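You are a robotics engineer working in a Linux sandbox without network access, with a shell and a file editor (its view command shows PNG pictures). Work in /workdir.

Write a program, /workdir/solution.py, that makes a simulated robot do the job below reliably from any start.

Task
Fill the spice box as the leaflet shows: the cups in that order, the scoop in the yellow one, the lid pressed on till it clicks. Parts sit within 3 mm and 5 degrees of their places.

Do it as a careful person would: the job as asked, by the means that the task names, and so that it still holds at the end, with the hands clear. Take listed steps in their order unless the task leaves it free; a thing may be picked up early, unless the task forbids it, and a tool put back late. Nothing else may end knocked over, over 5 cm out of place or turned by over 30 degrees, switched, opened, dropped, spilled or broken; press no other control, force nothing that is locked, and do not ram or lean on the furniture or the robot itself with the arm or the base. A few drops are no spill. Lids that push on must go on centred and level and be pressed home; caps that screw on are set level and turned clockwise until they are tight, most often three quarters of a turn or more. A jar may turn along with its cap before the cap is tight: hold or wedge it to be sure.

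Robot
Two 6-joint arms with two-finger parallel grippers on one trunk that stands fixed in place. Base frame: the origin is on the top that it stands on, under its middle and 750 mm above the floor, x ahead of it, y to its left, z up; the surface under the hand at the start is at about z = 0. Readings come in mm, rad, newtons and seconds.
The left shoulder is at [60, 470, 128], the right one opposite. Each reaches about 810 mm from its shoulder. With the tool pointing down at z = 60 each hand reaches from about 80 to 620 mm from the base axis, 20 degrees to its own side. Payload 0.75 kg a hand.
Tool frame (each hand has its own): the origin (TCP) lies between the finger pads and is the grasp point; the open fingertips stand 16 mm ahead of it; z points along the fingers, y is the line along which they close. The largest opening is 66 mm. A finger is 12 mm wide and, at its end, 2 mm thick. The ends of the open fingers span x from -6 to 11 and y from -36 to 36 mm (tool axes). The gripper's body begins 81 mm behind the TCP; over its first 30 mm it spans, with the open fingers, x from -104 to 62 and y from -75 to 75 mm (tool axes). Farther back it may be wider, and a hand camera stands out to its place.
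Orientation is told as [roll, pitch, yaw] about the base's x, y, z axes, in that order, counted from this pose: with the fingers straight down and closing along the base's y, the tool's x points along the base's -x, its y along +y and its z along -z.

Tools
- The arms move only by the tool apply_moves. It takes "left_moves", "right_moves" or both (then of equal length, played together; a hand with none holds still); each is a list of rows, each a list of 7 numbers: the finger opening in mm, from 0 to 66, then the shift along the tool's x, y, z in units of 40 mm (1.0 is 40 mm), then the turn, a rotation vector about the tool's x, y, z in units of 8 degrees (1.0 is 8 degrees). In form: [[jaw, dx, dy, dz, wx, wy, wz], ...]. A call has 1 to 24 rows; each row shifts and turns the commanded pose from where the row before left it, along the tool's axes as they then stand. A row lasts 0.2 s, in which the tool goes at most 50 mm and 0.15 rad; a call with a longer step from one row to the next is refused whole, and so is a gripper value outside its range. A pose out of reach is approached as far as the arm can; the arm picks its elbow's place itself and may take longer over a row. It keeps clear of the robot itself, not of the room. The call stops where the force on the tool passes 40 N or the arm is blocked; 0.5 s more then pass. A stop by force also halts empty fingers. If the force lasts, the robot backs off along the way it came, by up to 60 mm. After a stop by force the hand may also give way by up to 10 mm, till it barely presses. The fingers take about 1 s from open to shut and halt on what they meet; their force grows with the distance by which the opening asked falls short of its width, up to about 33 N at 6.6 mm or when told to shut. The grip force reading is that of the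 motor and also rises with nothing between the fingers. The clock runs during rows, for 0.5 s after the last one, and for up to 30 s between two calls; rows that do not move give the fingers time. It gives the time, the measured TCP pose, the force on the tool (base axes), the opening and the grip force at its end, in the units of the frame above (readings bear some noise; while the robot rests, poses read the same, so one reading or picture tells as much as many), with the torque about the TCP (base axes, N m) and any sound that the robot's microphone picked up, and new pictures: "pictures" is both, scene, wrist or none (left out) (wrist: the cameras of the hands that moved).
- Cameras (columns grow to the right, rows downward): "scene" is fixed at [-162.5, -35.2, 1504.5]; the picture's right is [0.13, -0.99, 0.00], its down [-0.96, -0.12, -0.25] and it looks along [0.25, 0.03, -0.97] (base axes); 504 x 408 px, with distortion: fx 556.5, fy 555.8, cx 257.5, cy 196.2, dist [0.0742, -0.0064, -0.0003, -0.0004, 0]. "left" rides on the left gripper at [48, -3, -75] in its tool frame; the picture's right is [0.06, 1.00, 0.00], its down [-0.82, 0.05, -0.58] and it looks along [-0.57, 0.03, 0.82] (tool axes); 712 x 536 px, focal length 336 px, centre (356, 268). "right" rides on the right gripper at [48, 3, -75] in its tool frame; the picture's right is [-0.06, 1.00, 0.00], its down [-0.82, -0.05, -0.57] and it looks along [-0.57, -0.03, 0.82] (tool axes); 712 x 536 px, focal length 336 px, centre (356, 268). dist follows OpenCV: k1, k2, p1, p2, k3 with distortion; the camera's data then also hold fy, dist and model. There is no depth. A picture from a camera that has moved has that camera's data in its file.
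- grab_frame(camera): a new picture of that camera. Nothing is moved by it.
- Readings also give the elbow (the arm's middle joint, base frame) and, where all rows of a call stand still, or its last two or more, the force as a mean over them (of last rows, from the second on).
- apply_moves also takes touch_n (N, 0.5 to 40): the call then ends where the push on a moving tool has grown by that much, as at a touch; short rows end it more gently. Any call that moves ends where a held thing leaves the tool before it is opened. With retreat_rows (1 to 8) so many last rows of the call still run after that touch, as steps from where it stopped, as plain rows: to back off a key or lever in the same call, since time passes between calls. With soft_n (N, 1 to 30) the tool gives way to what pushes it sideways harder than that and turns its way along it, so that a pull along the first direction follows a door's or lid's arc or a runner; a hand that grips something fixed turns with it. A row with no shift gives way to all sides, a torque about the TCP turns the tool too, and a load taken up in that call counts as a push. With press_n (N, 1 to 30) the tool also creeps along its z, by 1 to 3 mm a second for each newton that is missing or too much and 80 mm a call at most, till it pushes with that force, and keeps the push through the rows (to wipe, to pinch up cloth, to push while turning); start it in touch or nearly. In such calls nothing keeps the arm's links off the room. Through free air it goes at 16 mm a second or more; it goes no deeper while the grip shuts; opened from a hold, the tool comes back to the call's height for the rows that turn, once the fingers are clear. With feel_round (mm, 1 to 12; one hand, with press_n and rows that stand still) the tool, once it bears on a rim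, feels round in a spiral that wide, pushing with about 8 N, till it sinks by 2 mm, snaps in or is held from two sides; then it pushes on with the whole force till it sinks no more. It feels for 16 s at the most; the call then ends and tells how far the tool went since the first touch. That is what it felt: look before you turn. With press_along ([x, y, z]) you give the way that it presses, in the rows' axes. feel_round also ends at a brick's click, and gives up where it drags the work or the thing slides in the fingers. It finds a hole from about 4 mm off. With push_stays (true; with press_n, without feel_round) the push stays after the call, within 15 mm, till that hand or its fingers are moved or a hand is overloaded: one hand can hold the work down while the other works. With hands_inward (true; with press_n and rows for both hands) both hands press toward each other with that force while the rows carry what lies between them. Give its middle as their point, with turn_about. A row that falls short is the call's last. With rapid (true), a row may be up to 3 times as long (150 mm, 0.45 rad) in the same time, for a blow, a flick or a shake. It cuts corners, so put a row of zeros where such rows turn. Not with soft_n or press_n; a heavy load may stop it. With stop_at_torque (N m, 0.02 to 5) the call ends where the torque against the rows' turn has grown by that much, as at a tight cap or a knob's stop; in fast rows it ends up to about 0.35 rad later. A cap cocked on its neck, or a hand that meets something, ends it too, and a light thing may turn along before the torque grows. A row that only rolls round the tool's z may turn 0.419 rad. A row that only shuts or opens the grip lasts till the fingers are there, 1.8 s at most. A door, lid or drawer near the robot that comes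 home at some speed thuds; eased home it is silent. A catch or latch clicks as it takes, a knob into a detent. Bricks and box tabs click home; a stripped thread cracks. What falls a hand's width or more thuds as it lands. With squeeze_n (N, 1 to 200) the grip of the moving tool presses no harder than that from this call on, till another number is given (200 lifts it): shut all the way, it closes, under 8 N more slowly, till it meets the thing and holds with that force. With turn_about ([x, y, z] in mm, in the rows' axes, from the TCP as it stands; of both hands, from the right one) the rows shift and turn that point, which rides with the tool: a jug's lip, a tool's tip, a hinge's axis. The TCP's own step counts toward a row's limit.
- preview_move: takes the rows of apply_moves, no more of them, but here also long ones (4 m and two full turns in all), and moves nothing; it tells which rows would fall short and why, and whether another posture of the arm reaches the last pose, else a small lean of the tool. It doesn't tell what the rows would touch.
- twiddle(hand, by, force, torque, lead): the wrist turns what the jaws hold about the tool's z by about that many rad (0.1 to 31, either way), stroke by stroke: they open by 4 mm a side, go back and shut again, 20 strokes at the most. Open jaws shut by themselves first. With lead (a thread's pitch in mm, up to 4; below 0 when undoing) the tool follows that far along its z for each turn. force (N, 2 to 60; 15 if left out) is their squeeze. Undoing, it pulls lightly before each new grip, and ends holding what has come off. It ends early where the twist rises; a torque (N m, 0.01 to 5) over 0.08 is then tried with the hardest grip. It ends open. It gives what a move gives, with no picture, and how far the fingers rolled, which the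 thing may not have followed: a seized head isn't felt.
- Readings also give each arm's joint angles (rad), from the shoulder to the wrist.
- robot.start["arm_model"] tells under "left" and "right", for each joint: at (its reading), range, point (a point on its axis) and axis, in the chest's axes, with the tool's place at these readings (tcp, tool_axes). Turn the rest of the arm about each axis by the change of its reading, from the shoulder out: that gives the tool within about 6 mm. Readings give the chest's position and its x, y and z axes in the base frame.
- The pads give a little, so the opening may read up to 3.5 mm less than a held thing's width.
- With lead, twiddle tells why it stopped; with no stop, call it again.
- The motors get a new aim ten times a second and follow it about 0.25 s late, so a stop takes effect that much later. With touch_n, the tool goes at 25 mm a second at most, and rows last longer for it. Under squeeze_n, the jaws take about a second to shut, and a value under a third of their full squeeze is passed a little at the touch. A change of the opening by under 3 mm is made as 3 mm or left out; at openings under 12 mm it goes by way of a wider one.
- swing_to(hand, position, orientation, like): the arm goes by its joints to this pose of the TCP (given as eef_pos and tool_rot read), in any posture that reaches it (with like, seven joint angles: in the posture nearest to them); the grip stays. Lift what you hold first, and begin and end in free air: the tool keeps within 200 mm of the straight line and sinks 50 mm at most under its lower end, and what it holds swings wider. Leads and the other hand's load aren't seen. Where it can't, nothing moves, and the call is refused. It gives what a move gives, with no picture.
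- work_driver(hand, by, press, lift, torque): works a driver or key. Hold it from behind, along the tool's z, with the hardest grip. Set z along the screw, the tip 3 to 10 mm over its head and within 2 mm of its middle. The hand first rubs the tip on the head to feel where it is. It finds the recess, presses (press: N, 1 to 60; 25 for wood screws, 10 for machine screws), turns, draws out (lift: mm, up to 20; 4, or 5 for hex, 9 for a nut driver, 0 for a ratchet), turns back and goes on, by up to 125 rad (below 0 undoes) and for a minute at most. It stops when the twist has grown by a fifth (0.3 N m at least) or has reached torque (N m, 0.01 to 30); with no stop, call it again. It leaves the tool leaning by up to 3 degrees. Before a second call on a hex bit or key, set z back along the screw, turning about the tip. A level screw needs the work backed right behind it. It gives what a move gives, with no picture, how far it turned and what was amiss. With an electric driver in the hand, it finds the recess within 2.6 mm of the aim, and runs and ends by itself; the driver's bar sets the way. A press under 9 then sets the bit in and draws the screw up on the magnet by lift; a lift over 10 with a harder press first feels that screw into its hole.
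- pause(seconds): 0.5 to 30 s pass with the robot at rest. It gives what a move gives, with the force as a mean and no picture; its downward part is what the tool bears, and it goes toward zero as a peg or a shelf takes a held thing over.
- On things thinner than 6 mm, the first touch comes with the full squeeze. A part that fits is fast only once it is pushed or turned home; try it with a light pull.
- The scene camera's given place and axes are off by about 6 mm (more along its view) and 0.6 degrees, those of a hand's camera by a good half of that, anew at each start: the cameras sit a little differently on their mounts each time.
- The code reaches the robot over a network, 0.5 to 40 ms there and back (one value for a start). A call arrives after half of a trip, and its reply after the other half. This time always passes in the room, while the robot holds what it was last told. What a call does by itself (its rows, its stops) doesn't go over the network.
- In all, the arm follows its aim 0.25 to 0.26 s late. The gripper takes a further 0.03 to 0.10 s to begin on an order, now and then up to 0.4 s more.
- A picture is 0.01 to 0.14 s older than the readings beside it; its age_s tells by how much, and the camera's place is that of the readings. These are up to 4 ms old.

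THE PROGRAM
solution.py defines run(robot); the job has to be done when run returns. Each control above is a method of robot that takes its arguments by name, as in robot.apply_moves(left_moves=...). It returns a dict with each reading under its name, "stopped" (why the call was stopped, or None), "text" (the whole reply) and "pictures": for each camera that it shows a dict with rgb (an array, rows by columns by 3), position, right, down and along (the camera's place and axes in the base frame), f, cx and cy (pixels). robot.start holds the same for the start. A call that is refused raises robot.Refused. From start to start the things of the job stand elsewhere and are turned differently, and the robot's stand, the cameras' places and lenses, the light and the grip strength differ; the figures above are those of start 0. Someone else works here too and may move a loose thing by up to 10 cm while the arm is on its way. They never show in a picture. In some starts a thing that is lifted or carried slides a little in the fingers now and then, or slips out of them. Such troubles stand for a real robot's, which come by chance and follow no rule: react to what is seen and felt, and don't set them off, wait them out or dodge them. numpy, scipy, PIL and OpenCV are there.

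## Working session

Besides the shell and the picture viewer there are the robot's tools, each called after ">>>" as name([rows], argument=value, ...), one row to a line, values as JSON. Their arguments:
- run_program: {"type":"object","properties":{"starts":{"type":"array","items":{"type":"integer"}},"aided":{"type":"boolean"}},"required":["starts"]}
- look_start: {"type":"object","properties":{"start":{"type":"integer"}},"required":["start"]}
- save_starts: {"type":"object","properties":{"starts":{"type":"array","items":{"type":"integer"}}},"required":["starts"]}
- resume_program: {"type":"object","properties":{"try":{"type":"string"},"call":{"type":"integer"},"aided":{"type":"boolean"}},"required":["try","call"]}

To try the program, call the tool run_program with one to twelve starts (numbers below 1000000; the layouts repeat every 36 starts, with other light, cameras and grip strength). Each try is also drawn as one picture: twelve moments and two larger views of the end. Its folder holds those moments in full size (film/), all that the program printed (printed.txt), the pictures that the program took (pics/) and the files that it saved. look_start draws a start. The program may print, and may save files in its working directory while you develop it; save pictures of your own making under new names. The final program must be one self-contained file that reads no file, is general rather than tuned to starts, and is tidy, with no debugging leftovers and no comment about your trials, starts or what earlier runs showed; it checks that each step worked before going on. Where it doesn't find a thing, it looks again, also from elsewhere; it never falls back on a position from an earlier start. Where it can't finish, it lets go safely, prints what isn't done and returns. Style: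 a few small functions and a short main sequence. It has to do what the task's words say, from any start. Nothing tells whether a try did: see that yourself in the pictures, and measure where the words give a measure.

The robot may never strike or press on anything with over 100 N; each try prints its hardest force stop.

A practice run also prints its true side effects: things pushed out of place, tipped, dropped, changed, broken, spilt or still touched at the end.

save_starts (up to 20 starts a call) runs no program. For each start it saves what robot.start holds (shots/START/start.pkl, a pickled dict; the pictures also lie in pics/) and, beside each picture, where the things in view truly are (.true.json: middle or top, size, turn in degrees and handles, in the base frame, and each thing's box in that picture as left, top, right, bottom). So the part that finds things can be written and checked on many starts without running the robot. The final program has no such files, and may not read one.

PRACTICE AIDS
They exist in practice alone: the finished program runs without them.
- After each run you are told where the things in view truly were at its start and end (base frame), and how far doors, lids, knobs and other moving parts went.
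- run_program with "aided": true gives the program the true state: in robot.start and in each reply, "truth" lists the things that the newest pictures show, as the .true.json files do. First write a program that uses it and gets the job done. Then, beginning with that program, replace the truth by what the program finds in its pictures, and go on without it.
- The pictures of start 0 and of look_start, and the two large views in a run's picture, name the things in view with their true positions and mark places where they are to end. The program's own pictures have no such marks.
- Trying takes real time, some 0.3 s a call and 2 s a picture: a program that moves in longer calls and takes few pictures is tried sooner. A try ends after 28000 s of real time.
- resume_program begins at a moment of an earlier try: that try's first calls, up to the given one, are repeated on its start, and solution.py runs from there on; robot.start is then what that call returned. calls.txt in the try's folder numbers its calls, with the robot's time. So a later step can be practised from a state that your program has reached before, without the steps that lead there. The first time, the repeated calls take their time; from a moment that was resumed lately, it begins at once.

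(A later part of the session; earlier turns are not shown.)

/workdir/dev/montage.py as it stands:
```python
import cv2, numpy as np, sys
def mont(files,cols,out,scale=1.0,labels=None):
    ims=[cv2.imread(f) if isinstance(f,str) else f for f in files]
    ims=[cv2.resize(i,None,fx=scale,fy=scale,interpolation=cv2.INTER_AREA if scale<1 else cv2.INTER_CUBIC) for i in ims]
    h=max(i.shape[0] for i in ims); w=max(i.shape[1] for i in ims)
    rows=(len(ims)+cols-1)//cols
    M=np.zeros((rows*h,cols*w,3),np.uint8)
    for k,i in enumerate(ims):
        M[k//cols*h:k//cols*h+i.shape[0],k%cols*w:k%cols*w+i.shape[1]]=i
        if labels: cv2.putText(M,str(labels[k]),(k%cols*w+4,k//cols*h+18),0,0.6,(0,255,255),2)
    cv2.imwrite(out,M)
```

```bash
cd /workdir; python3 -c "
import sys; sys.path.insert(0,'dev')
from montage import *
f=lambda n: cv2.rotate(cv2.imread(f'runs/004_start1/pics/{n}.png'),cv2.ROTATE_180)
mont([f('002_left'),f('003_left'),f('006_left'),f('007_left')],2,'dev/a.png',1.3)
g=lambda n: cv2.imread(f'runs/004_start1/pics/{n}.png')
mont([g(n) for n in ['008_left','012_left','013_left','016_right','017_right','021_right']],3,'dev/b.png',0.95)
"
```

```text
(no output)
```

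View /workdir/dev/a.png

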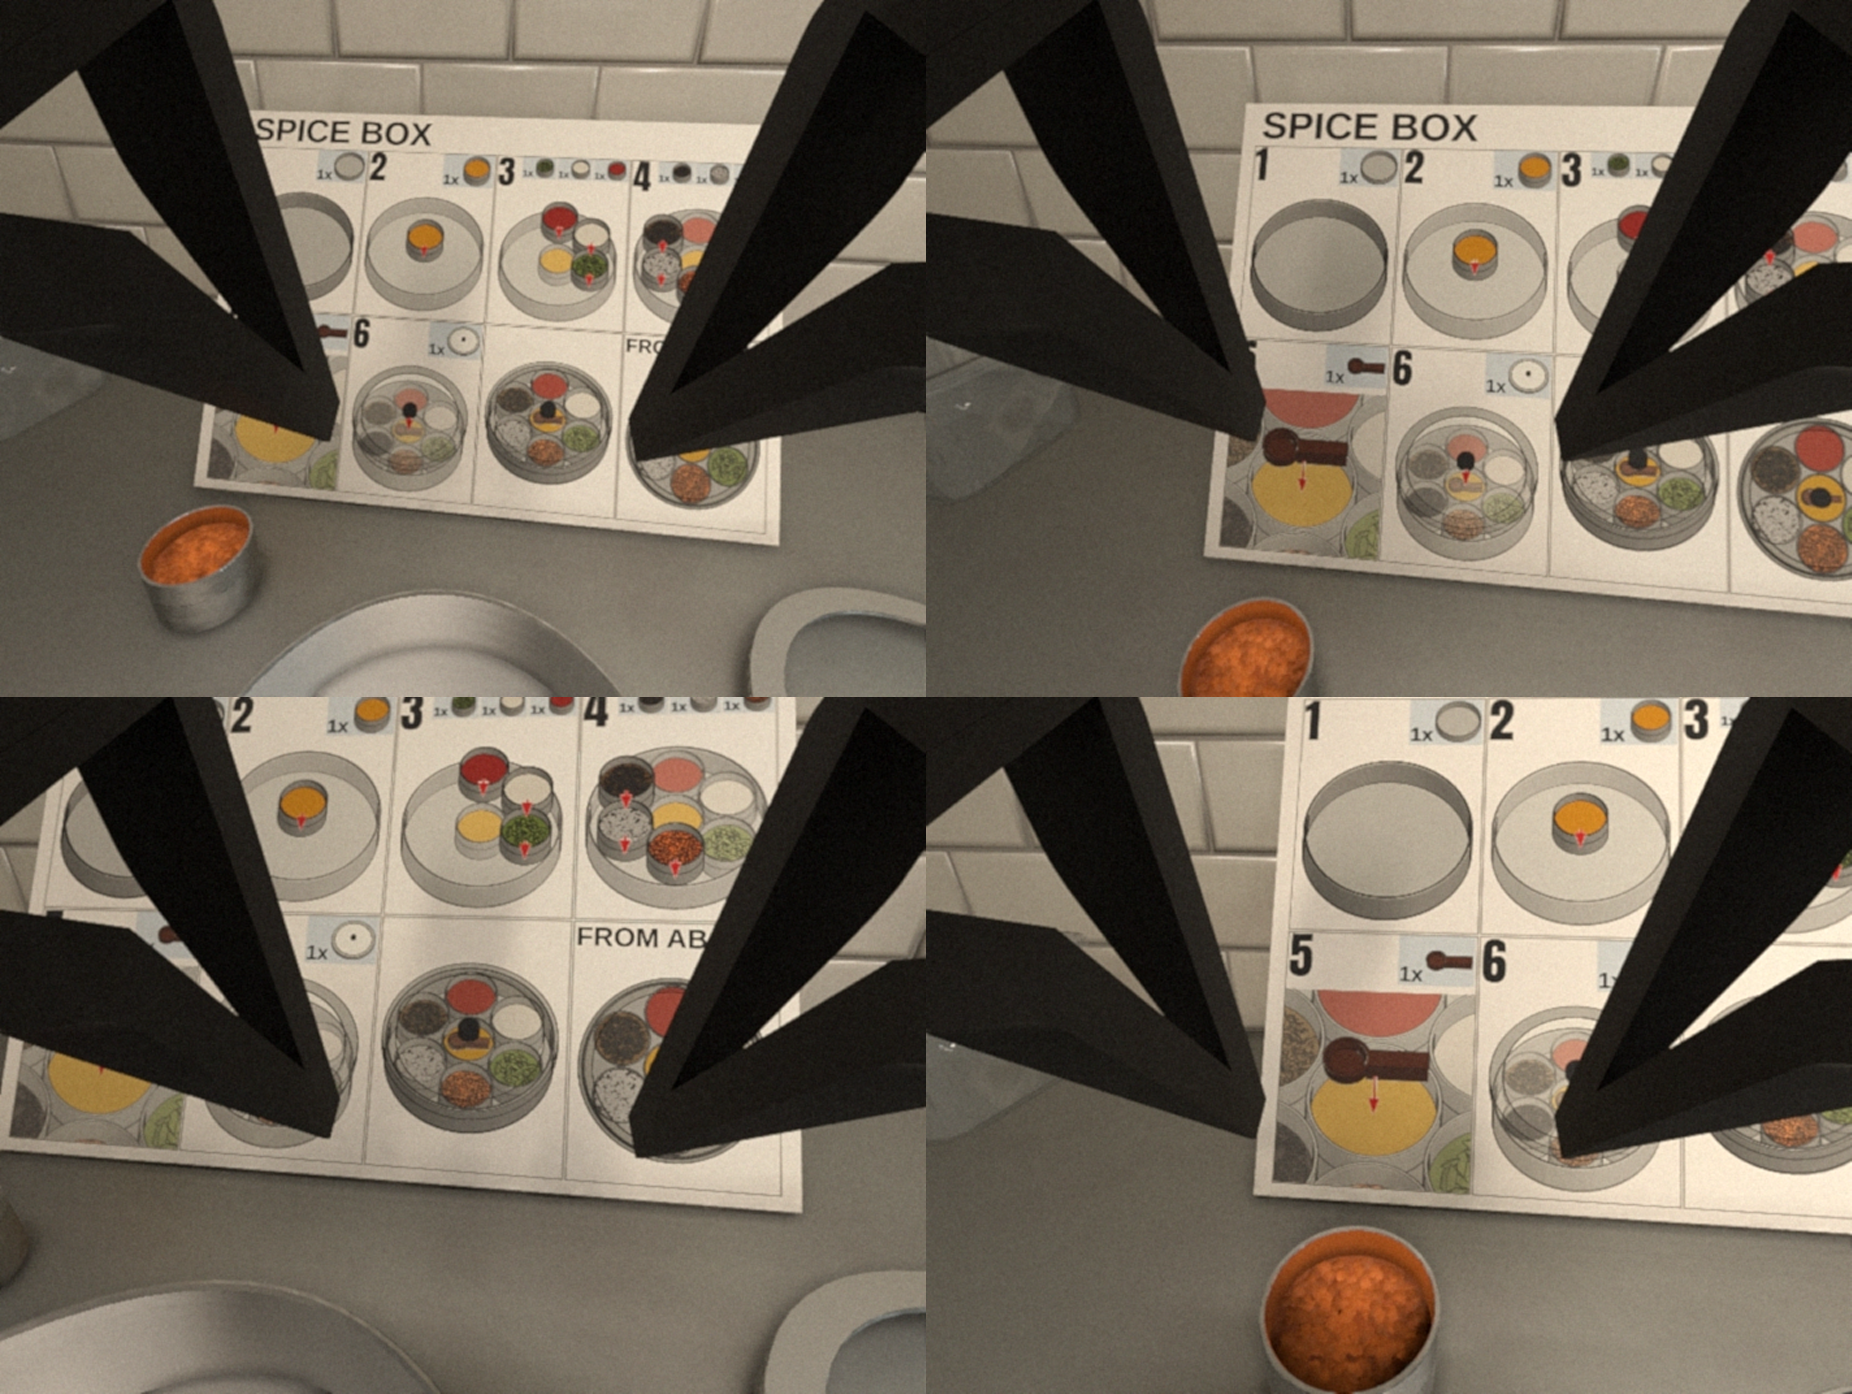

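View /workdir/dev/b.png

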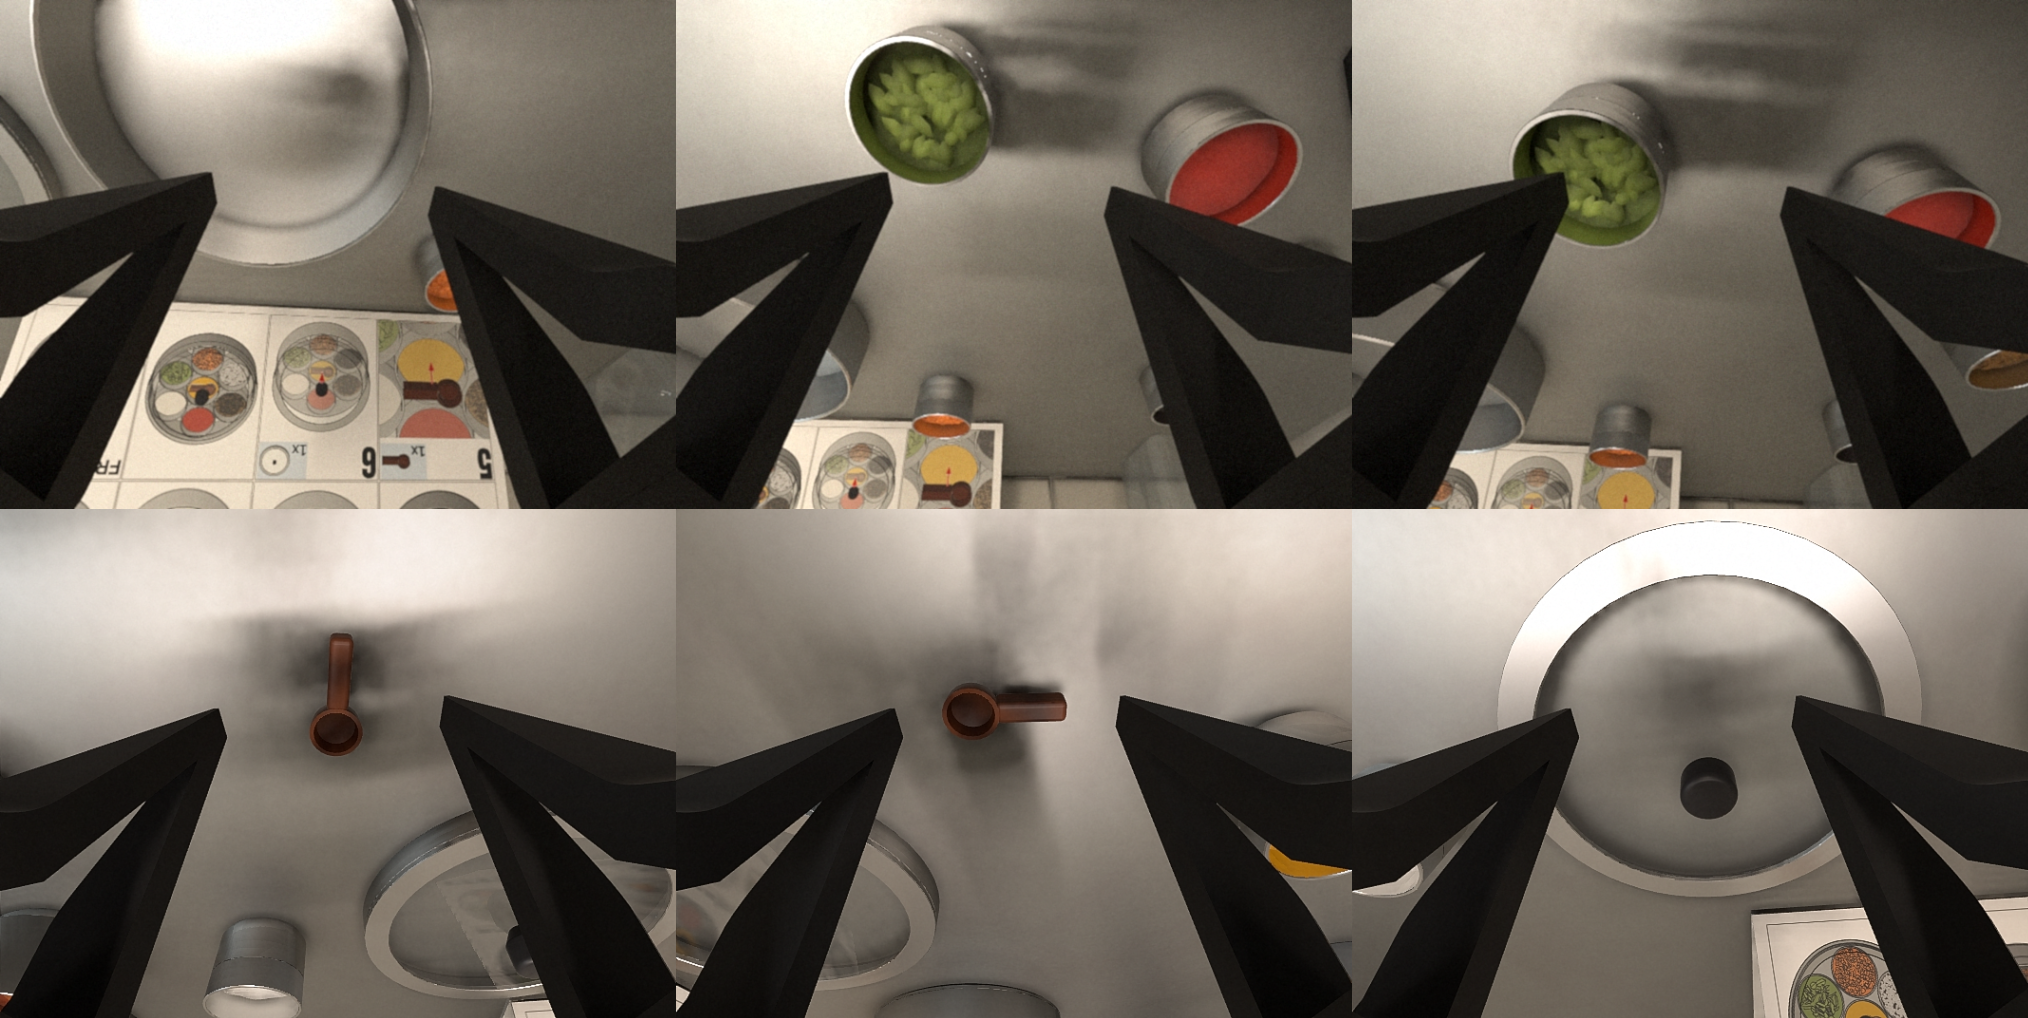

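```bash
cd /workdir; python3 -c "
import sys; sys.path.insert(0,'dev')
from montage import *
g=lambda n: cv2.imread(f'runs/004_start1/pics/{n}.png')
f=lambda n: cv2.rotate(g(n),cv2.ROTATE_180)
mont([f('006_left')[0:180,400:640],f('006_left')[180:360,270:510],g('012_left')[15:195,140:380],g('012_left')[80:260,460:700],g('016_right')[356:536,150:390],g('008_left')[120:300,230:470]],3,'dev/a.png',2.7)
print(cv2.imread('runs/004_start1/film.png').shape)
"; python3 -c "import torch" ; python3 -c "import mujoco"; python3 -c "import sklearn"; python3 -c "import matplotlib"; which gcc
```

```text
(1000, 1280, 3)Traceback (most recent call last):
  File "<string>", line 1, in <module>
    import torch
ModuleNotFoundError: No module named 'torch'
Traceback (most recent call last):
  File "<string>", line 1, in <module>
    import sklearn
ModuleNotFoundError: No module named 'sklearn'
Traceback (most recent call last):
  File "<string>", line 1, in <module>
    import matplotlib
ModuleNotFoundError: No module named 'matplotlib'
which: no gcc in (/usr/local/sbin:/usr/local/bin:/usr/sbin:/usr/bin:/sbin:/bin)
```

View /workdir/dev/a.png

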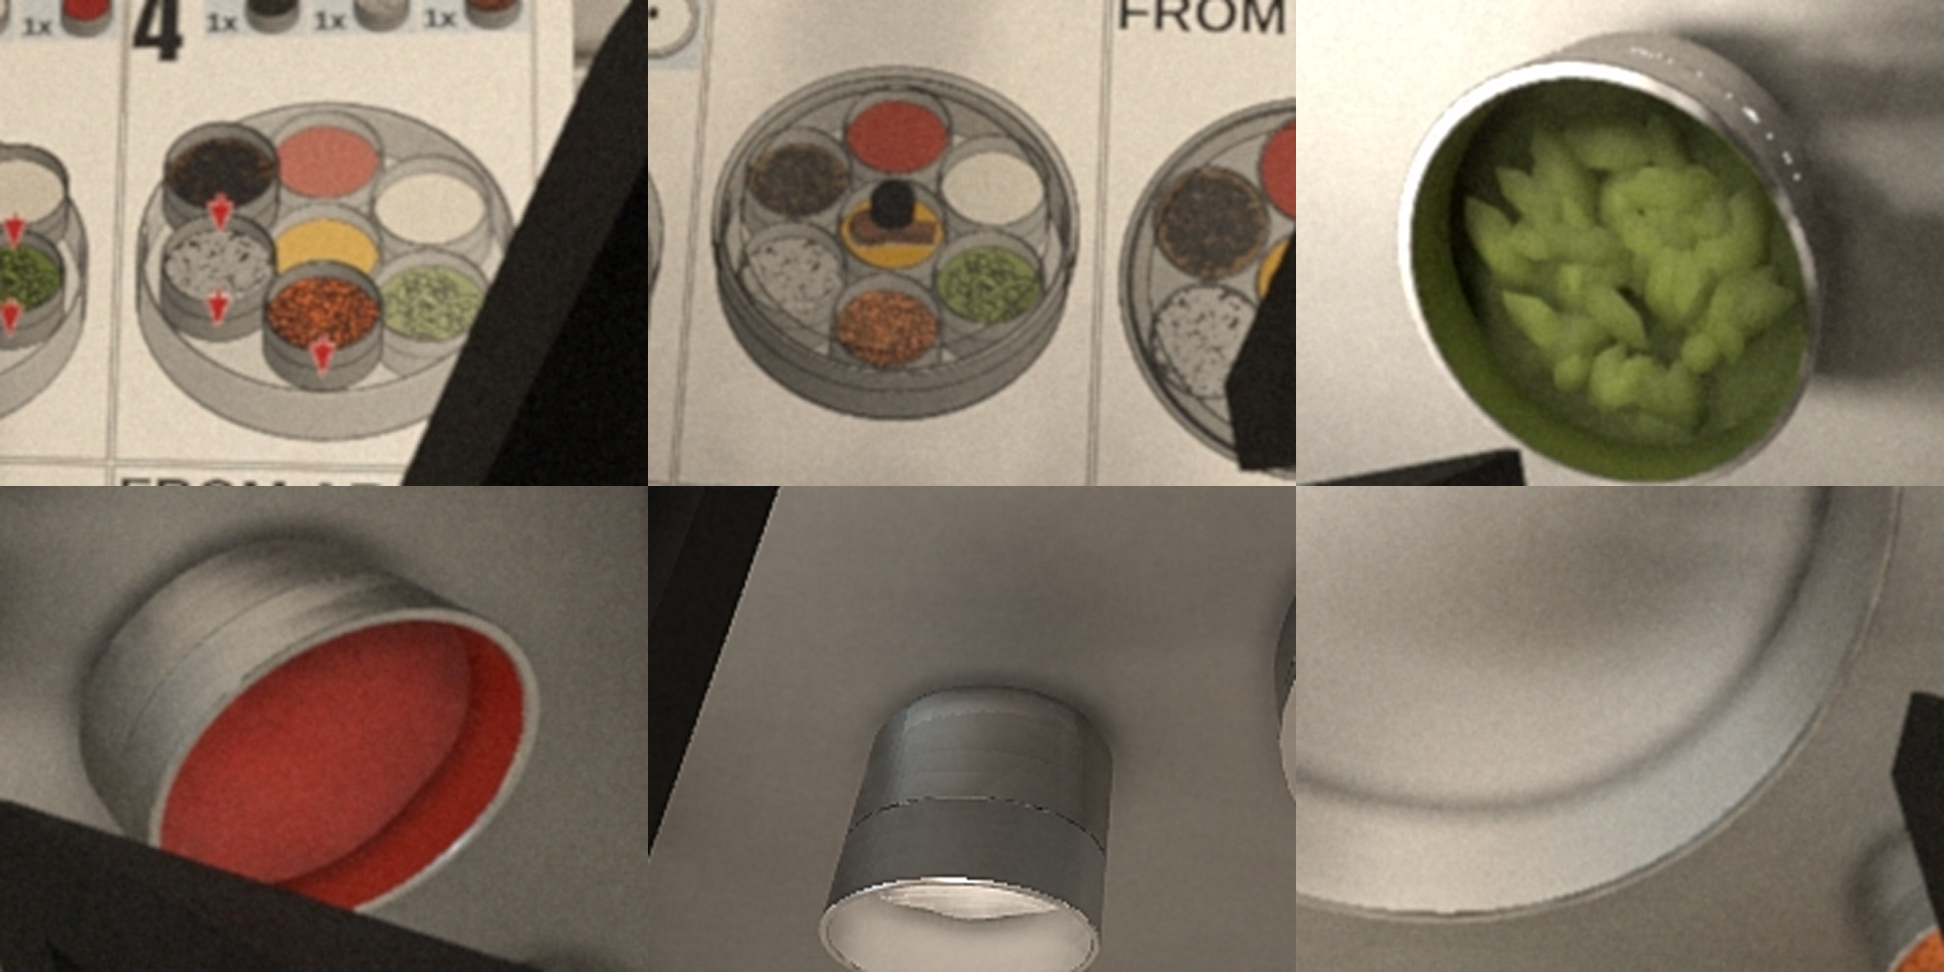

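View /workdir/runs/004_start1/film.png

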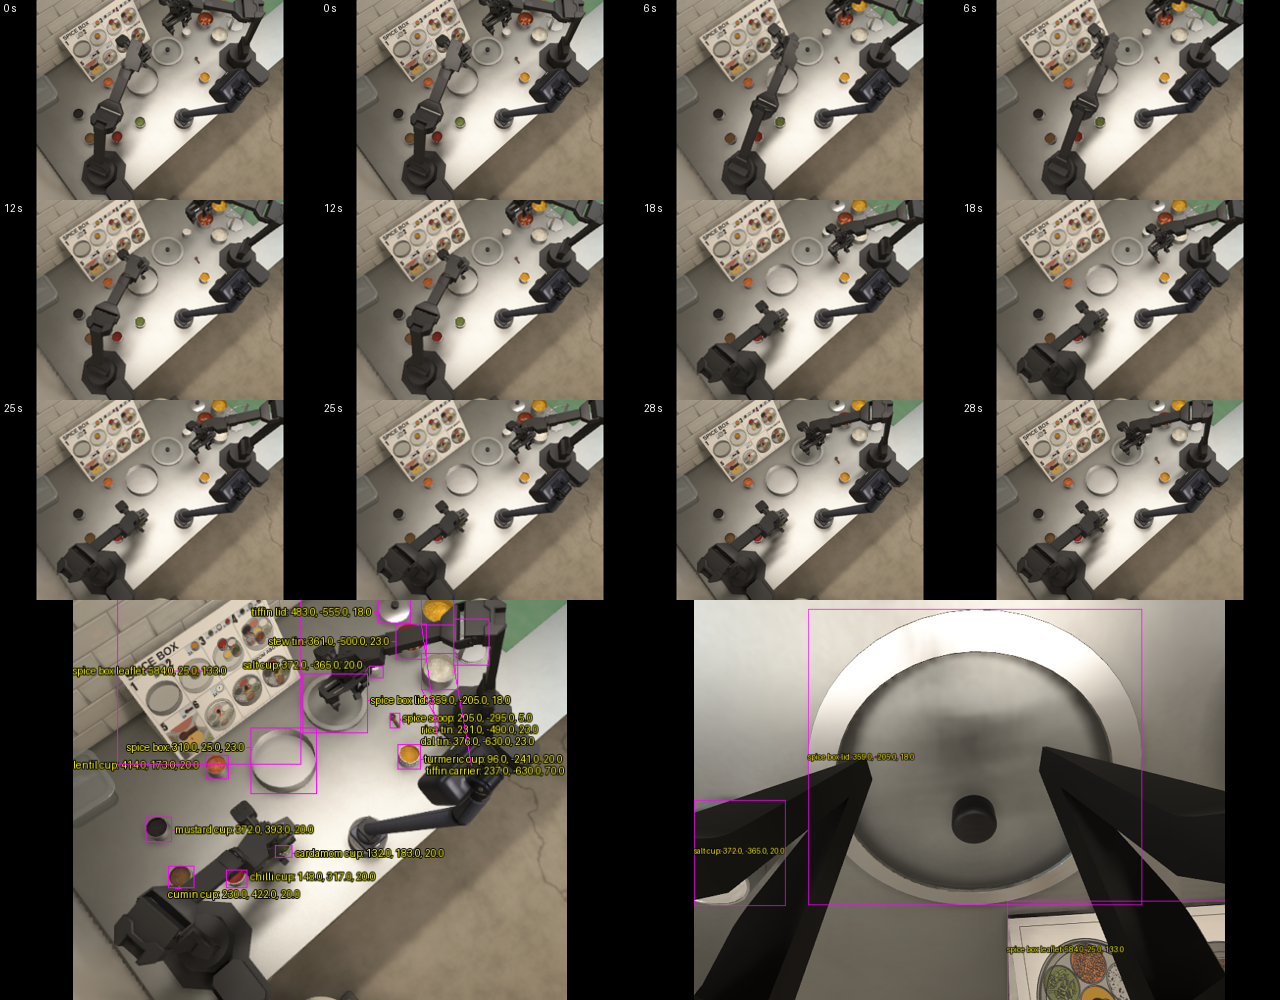

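```bash
cd /workdir; cat > dev/kin.py <<'E'
import numpy as np
from scipy.spatial.transform import Rotation as Rot
R0=np.diag([-1.,1,-1])
def rot(rpy): return Rot.from_euler('xyz',rpy).as_matrix()@R0
def rv(v): return Rot.from_rotvec(v).as_matrix()
def lg(R): return Rot.from_matrix(R).as_rotvec()
class Kin:
    def __init__(s,start,h):
        m=start['arm_model'][h]; k=[0,1,3,4,5,6]
        s.at=np.array(m['at'])[k]; s.pt=np.array(m['point'])[k]+[0,0,128]; s.ax=np.array(m['axis'])[k]
        s.ax/=np.linalg.norm(s.ax,axis=1)[:,None]
        s.tcp=np.array(m['tcp'])+[0,0,128]; s.R=Rot.from_matrix(np.array(m['tool_axes']).T).as_matrix(); s.rng=np.array(m['range'])[k]
    def fk(s,q,full=False):
        R=np.eye(3); t=np.zeros(3); P=[];A=[]
        for p,a,d in zip(s.pt,s.ax,q-s.at):
            P.append(R@p+t); A.append(R@a)
            Q=rv(a*d); t=t+R@(p-Q@p); R=R@Q
        p=R@s.tcp+t
        if full: return p,R@s.R,np.array(P),np.array(A)
        return p,R@s.R
    def jac(s,q):
        p,R,P,A=s.fk(q,True); return np.vstack([np.cross(A,p-P).T,A.T])
    def ik(s,p,R,q):
        q=np.array(q,float)
        for i in range(30):
            a,B=s.fk(q); e=np.r_[p-a,lg(R@B.T)]
            d=np.linalg.solve(s.jac(q),e); q+=d*min(1,0.3/max(1e-9,abs(d).max()))
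            if abs(d).max()<1e-7: break
        return q
E
python3 -c "
import sys,pickle; sys.path.insert(0,'dev')
from kin import *
np.set_printoptions(precision=2,suppress=True,linewidth=200)
L=pickle.load(open('runs/004_start1/log.pkl','rb'))
K={h:Kin(L[0][1],h) for h in ('left','right')}
for h in K:
    p,R,P,A=K[h].fk(np.zeros(6),True); print(h,p,R,P,A,sep='\n')
for tag,r in L[1:]:
    h=r['hand']; q=np.array(r[h+'_joint angles'])[[0,1,3,4,5,6]]
    p,R=K[h].fk(q); qr=K[h].ik(np.array(r[h+'_eef_pos']),rot(r[h+'_tool_rot']),q); qc=K[h].ik(*r['cmd'],q)
    print(tag,h,p-r[h+'_eef_pos'],np.degrees(lg(R@rot(r[h+'_tool_rot']).T)),'q',q,'err mrad',1000*(qr-qc))
    for c,pic in r['pictures'].items():
        Rt=rot(r[h+'_tool_rot']); 
        if tag in('cup','lid'): print('   cam',Rt.T@(pic['position']-r[h+'_eef_pos']),(Rt.T@np.c_[pic['right'],pic['down'],pic['along']]).T.ravel().round(4).tolist())
"
```

```text
left
[119.6  470.01 927.75]
[[ 1.  0. -0.]
 [-0.  1. -0.]
 [ 0.  0.  1.]]
[[ 60.   470.    80.  ]
 [ 60.   470.   128.  ]
 [119.58 470.02 428.01]
 [119.59 469.94 627.99]
 [119.6  469.99 728.03]
 [119.65 470.04 832.74]]
[[ 0.  0. -1.]
 [-0.  1.  0.]
 [-0.  1.  0.]
 [-0. -0. -1.]
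 [-0.  1.  0.]
 [-0.  0. -1.]]
right
[ 119.45 -470.    927.73]
[[ 1. -0. -0.]
 [ 0.  1.  0.]
 [ 0. -0.  1.]]
[[  60.   -470.     80.  ]
 [  60.   -470.    128.  ]
 [ 119.54 -469.94  428.08]
 [ 119.66 -470.    628.11]
 [ 119.58 -470.01  728.02]
 [ 119.52 -469.98  832.73]]
[[ 0.  0.  1.]
 [ 0.  1.  0.]
 [ 0.  1.  0.]
 [-0. -0.  1.]
 [ 0.  1. -0.]
 [-0.  0.  1.]]
 right [-0.02 -0.22 -0.23] [ 0.06 -0.02 -0.04] q [ 0.47 -0.28  1.8   0.    1.63  0.47] err mrad [ 8.68 15.57 -7.01  1.91  3.94  8.76]
leaf left [-0.36 -0.1   0.38] [ 0.07 -0.06  0.02] q [ 1.18  0.45  1.1  -0.41  1.44  1.2 ] err mrad [ -6.67  10.18 -12.34  11.66  11.15 -12.23]
leaf left [ 0.67  0.28 -0.21] [0.05 0.02 0.13] q [ 0.98  0.24  1.44 -0.39  1.24  1.07] err mrad [ 2.17 21.25 -8.52  1.48  3.63  4.22]
leaf left [ 0.33  0.16 -0.18] [ 0.01 -0.02  0.01] q [ 1.13  0.9   0.27 -0.41  1.75  1.02] err mrad [-31.7  -25.72  -9.26 -14.67  14.4  -41.61]
leaf left [ 0.28 -0.22  0.86] [-0.17 -0.16  0.02] q [ 1.1   0.86  0.66 -0.4   1.45  1.11] err mrad [ -27.58 -285.89  597.97   -4.26 -269.83   80.3 ]
leaf left [-0.06 -0.19 -0.54] [ 0.04  0.01 -0.12] q [ 0.87  0.19  1.74 -0.41  0.96  1.07] err mrad [-58.11 -79.17 134.45   8.41 -59.75 -36.61]
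box left [-0.28  0.03 -0.58] [ 0.04  0.01 -0.03] q [ 1.03  0.4   1.34 -0.    1.4   1.03] err mrad [ -41.75 -149.68  230.59   -2.45  -90.48  -45.43]
same left [-0.23 -0.13  0.47] [-0.07  0.03 -0.05] q [1.03 0.4  1.33 0.   1.4  1.03] err mrad [ -41.24 -146.58  227.38    0.15  -88.83  -44.33]
same left [-0.32 -0.04 -0.67] [ 0.02  0.09 -0.05] q [1.03 0.4  1.33 0.   1.4  1.03] err mrad [ -41.31 -146.21  226.12    0.15  -87.94  -44.41]
cup left [ 0.32 -0.25 -0.18] [-0.03 -0.    0.04] q [ 1.28 -0.22  2.26  0.    1.1   1.28] err mrad [ -42.91 -116.27  124.74   -0.96   -5.56  -42.48]
   cam [ 48.5   -2.18 -74.71] [0.0587, 0.9983, -0.0005, -0.8164, 0.0476, -0.5756, -0.5745, 0.0342, 0.8178]
cup left [-0.11  0.31  0.12] [ 0.03 -0.02  0.04] q [ 1.34 -0.21  2.34 -0.    0.99  1.34] err mrad [ -36.12 -146.43  136.63   -2.36  -12.21  -34.93]
   cam [ 48.58  -1.87 -74.82] [0.0581, 0.9983, -0.0014, -0.8164, 0.0467, -0.5756, -0.5746, 0.0347, 0.8178]
scoop right [-0.36 -0.56 -0.31] [-0.11  0.12  0.07] q [ 0.87 -0.32  2.39  0.    1.06  0.87] err mrad [ -4.86 -12.1   -6.22   0.85   3.34  -1.32]
scoop right [-0.37 -0.19 -0.01] [-0.03  0.04 -0.  ] q [ 0.88 -0.21  2.47  0.    0.87  0.88] err mrad [  0.93 -12.26  -7.77   0.9    5.04   2.3 ]
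scoop right [-0.23 -0.11  0.03] [-0.03 -0.02  0.09] q [ 0.88 -0.21  2.48 -0.    0.86 -0.62] err mrad [ 2.89 -7.12 -0.74 -0.67 -3.52  5.35]
scoop right [-0.28 -0.54 -0.14] [-0.05  0.05 -0.09] q [ 0.88 -0.36  2.31  0.    1.2   0.88] err mrad [  2.05  12.98  12.36   1.24 -12.66  -2.45]
lid right [-0.18  0.32 -0.07] [-0.01  0.1   0.09] q [0.73 0.18 1.71 0.   1.25 0.72] err mrad [  0.55 -11.63  12.75   0.36  -6.76   0.43]
   cam [ 48.8    3.2  -75.38] [-0.0609, 0.9981, -0.0002, -0.8171, -0.05, -0.5743, -0.5733, -0.0349, 0.8186]
lid right [0.35 0.16 0.06] [ 0.01 -0.03  0.02] q [0.79 0.18 1.9  0.   1.07 0.79] err mrad [-7.47 14.94 -7.45  1.66  3.82 -8.31]
   cam [ 49.08   3.28 -74.89] [-0.0611, 0.9981, -0.0002, -0.8169, -0.0501, -0.5747, -0.5736, -0.0349, 0.8183]
```

```bash
cd /workdir; cat > dev/lib1.py <<'E'
import numpy as np, pickle, os, time
from scipy.spatial.transform import Rotation as Rot
np.set_printoptions(precision=2,suppress=True,linewidth=200)
R0=np.diag([-1.,1,-1])
def rot(rpy): return Rot.from_euler('xyz',rpy).as_matrix()@R0
def rv(v): return Rot.from_rotvec(v).as_matrix()
def lg(R): return Rot.from_matrix(R).as_rotvec()
def Rz(a): c,s=np.cos(a),np.sin(a); return np.array([[c,-s,0],[s,c,0],[0,0,1]])
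def Ry(a): c,s=np.cos(a),np.sin(a); return np.array([[c,0,s],[0,1,0],[-s,0,c]])
SH={'left':np.array([60,470,128.]),'right':np.array([60,-470,128.])}
SG={'left':np.array([-1,1,1,-1,1,-1.]),'right':np.ones(6)}
UP=np.array([59.55,0,300.]); FORE=300.; HAND=199.7
def fk(h,q):
    A=Rz(q[0])@Ry(q[1]); B=A@Ry(q[2]); R=B@Rz(q[3])@Ry(q[4])@Rz(q[5])
    return SH[h]+A@UP+B[:,2]*FORE+R[:,2]*HAND,R
def ik(h,p,R):
    w=p-R[:,2]*HAND-SH[h]; q0=np.arctan2(w[1],w[0]); r=np.hypot(w[0],w[1]); d=np.linalg.norm(w)
    L=np.linalg.norm(UP); o=np.arctan2(UP[0],UP[2])
    c=np.clip((d*d-L*L-FORE**2)/(2*L*FORE),-1,1); e=np.arccos(c)
    q1=np.arctan2(r,w[2])-np.arctan2(FORE*np.sin(e),L+FORE*c)-o; q2=e+o
    M=(Rz(q0)@Ry(q1+q2)).T@R
    return np.array([q0,q1,q2,np.arctan2(M[1,2],M[0,2]),np.arccos(np.clip(M[2,2],-1,1)),np.arctan2(M[2,1],-M[2,0])])
LOG=[]
class Bot:
    def __init__(s,robot):
        s.r=robot; s.last=robot.start; s.cmd={}; s.jaw={}
        for h in('left','right'):
            s.cmd[h]=s.pose(h); s.jaw[h]=66
        LOG.append(('start',robot.start))
    def pose(s,h): return np.array(s.last[h+'_eef_pos']),rot(s.last[h+'_tool_rot'])
    def q(s,h): return ik(h,*s.pose(h))
    def go(s,h,p,R,jaw=None,step=30,astep=0.12,pic=None,tag='',still=0,quiet=False,**kw):
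        p=np.array(p,float); p0,Ra=s.cmd[h]
        if jaw is not None: s.jaw[h]=jaw
        w=lg(Ra.T@R)
        n=int(max(1,np.ceil(np.linalg.norm(p-p0)/step),np.ceil(np.linalg.norm(w)/astep)))
        rows=[];Rc=Ra
        for i in range(n):
            rows.append([s.jaw[h],*(Rc.T@(p-p0)/n/40),*(np.degrees(w/n)/8)])
            Rc=Rc@rv(w/n)
        rows+= [[s.jaw[h],0,0,0,0,0,0]]*still
        rows=[[float(x) for x in r] for r in rows]
        while rows:
            a=dict(kw); a[h+'_moves']=rows[:24]; rows=rows[24:]
            if pic and not rows: a['pictures']=pic
            s.last=s.r.apply_moves(**a)
            for k in s.last:
                if 'reach' in k or 'sound' in k or 'short' in k: print('NOTE',k,s.last[k])
            if s.last['stopped']: print('STOP',s.last['stopped']); break
        s.cmd[h]=(p,R)
        q,Q=s.pose(h)
        if not quiet: print(tag,h,'cmd',p.round(1),'err',(q-p).round(1),np.degrees(lg(Q@R.T)).round(2),'F',s.last[h+'_force'],'gap',s.last[h+'_finger_gap'],s.last[h+'_grasp_force'])
        LOG.append((tag,dict(s.last,cmd=(p,R),hand=h)))
        return s.last
def save():
    pickle.dump(LOG,open('log.pkl','wb'))
E
cat > dev/e2.py <<'E'
def run(robot):
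    b=Bot(robot); rng=np.random.default_rng(0)
    T={t['name']:np.array(t['centre']) for t in robot.start['truth']}
    b.go('right',[300,-350,250],rot([0,0,0]))
    for h,P in (('left',[310,25,120]),('left',[200,280,120]),('right',[310,25,120])):
        if h=='right': b.go('left',[300,350,250],rot([0,0,0]))
        b.go(h,P,rot([0,0,0]),quiet=True)
        q0=ik(h,np.array(P,float),rot([0,0,0])); dq=np.zeros(6); d=np.ones(6)
        t0=time.time()
        for i in range(40):
            d=np.where(abs(dq)>0.022,-np.sign(dq),d)
            dq=dq+d*rng.choice([0.001,0.002,0.004,0.012],6)
            b.go(h,*fk(h,q0+dq),tag=f'fr{h}{P[0]}',quiet=True,still=0)
        print(time.time()-t0)
    save()
E
cat dev/lib1.py dev/e2.py > solution.py
```

```text
(no output)
```

>>> run_program(starts=[1], aided=true)

```text
start 1: the program ran to its end; ended at 102 s after 125 calls; force stops 0; side effects: none; picture: runs/005_start1/film.png
truly, at the start (base frame, mm): turmeric cup middle [96.0, -241.0, 20.0], turned -155.0 degrees; chilli cup middle [148.0, 317.0, 20.0], turned 1.0 degrees; salt cup middle [372.0, -365.0, 20.0], turned 90.0 degrees; cardamom cup middle [132.0, 183.0, 20.0], turned 6.0 degrees; lentil cup middle [414.0, 173.0, 20.0], turned 117.0 degrees; mustard cup middle [372.0, 393.0, 20.0], turned 96.0 degrees; cumin cup middle [230.0, 422.0, 20.0], turned 95.0 degrees; spice scoop middle [205.0, -295.0, 5.0], turned 169.0 degrees; spice box lid middle [359.0, -205.0, 18.0], turned -102.0 degrees; spice box middle [310.0, 25.0, 23.0], turned -90.0 degrees; spice box leaflet middle [584.0, 25.0, 133.0], turned -90.0 degrees; rice tin middle [231.0, -490.0, 23.0], turned -90.0 degrees; stew tin middle [361.0, -500.0, 23.0], turned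 -90.0 degrees
truly, at the end (base frame, mm): turmeric cup middle [96.0, -241.0, 20.0], turned -155.0 degrees; chilli cup middle [148.0, 317.0, 20.0], turned 1.0 degrees; salt cup middle [372.0, -365.0, 20.0], turned 90.0 degrees; cardamom cup middle [132.0, 183.0, 20.0], turned 6.0 degrees; lentil cup middle [414.0, 173.0, 20.0], turned 117.0 degrees; mustard cup middle [372.0, 393.0, 20.0], turned 96.0 degrees; cumin cup middle [230.0, 422.0, 20.0], turned 95.0 degrees; spice scoop middle [205.0, -295.0, 5.0], turned 169.0 degrees; spice box lid middle [359.0, -205.0, 18.0], turned -102.0 degrees; spice box middle [310.0, 25.0, 23.0], turned -90.0 degrees; spice box leaflet middle [584.0, 25.0, 133.0], turned -90.0 degrees; pan lid middle [570.0, 485.0, 106.0], turned -94.0 degrees; clear tub middle [570.0, 485.0, 50.0], turned -94.0 degrees
 right cmd [ 300. -350.  250.] err [ 1.3  3.8 -2.3] [-0.23  0.69  0.  ] F [6.0, 3.6, 4.2] gap 66.0 0.1
31.781973361968994
29.037832498550415
 left cmd [300. 350. 250.] err [-2.1  2.  -1.2] [-1.2  -0.28 -0.17] F [-6.9, 2.2, -6.2] gap 66.0 0.0
31.52316975593567
```

```bash
cd /workdir; cat > dev/plot.py <<'E'
import cv2, numpy as np
def panel(series,w=420,h=260,title='',xy=False):
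    im=np.full((h,w,3),255,np.uint8); cols=[(200,0,0),(0,0,220),(0,150,0),(0,140,220),(150,0,150),(0,0,0)]
    S=[(np.arange(len(s)),np.array(s)) if not xy else (np.array(s[0]),np.array(s[1])) for s in series]
    x0=min(s[0].min() for s in S);x1=max(s[0].max() for s in S);y0=min(s[1].min() for s in S);y1=max(s[1].max() for s in S)
    f=lambda x,y:(int(35+(x-x0)/(x1-x0+1e-9)*(w-45)),int(h-20-(y-y0)/(y1-y0+1e-9)*(h-40)))
    if y0<0<y1: cv2.line(im,f(x0,0),f(x1,0),(200,200,200))
    for (x,y),c in zip(S,cols):
        for i in range(len(x)):
            cv2.circle(im,f(x[i],y[i]),2,c,-1)
            if i and not xy: cv2.line(im,f(x[i-1],y[i-1]),f(x[i],y[i]),c)
    cv2.putText(im,f'{title} x[{x0:.3g},{x1:.3g}] y[{y0:.3g},{y1:.3g}]',(4,13),0,0.45,(0,0,0))
    return im
E
python3 -c "
import sys,pickle; sys.path.insert(0,'dev')
from lib1 import *; from plot import *; from montage import *
L=pickle.load(open('runs/005_start1/log.pkl','rb'))
ims=[]
for tag in ('frleft310','frleft200','frright310'):
    rs=[r for t,r in L if t==tag]; h=rs[0]['hand']
    Q=np.array([ik(h,np.array(r[h+'_eef_pos']),rot(r[h+'_tool_rot'])) for r in rs]); C=np.array([ik(h,*r['cmd']) for r in rs])
    print(Q[0]*SG[h],rs[0][h+'_joint angles'])
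    for j in range(6): ims.append(panel([1000*(C[:,j]-C[:,j].mean()),1000*(Q[:,j]-C[:,j].mean())],w=320,title=f'q{j}'))
mont(ims,6,'dev/a.png')
"
```

```text
[ 1.05  0.56  1.1  -0.    1.47  1.06] [1.047, 0.564, 0.0, 1.096, 0.0, 1.473, 1.054]
[ 0.93 -0.33  2.29  0.    1.19  0.92] [0.929, -0.332, 0.0, 2.286, 0.005, 1.194, 0.915]
[1.11 0.79 0.69 0.01 1.66 1.12] [1.107, 0.794, 0.0, 0.693, 0.009, 1.658, 1.115]
```

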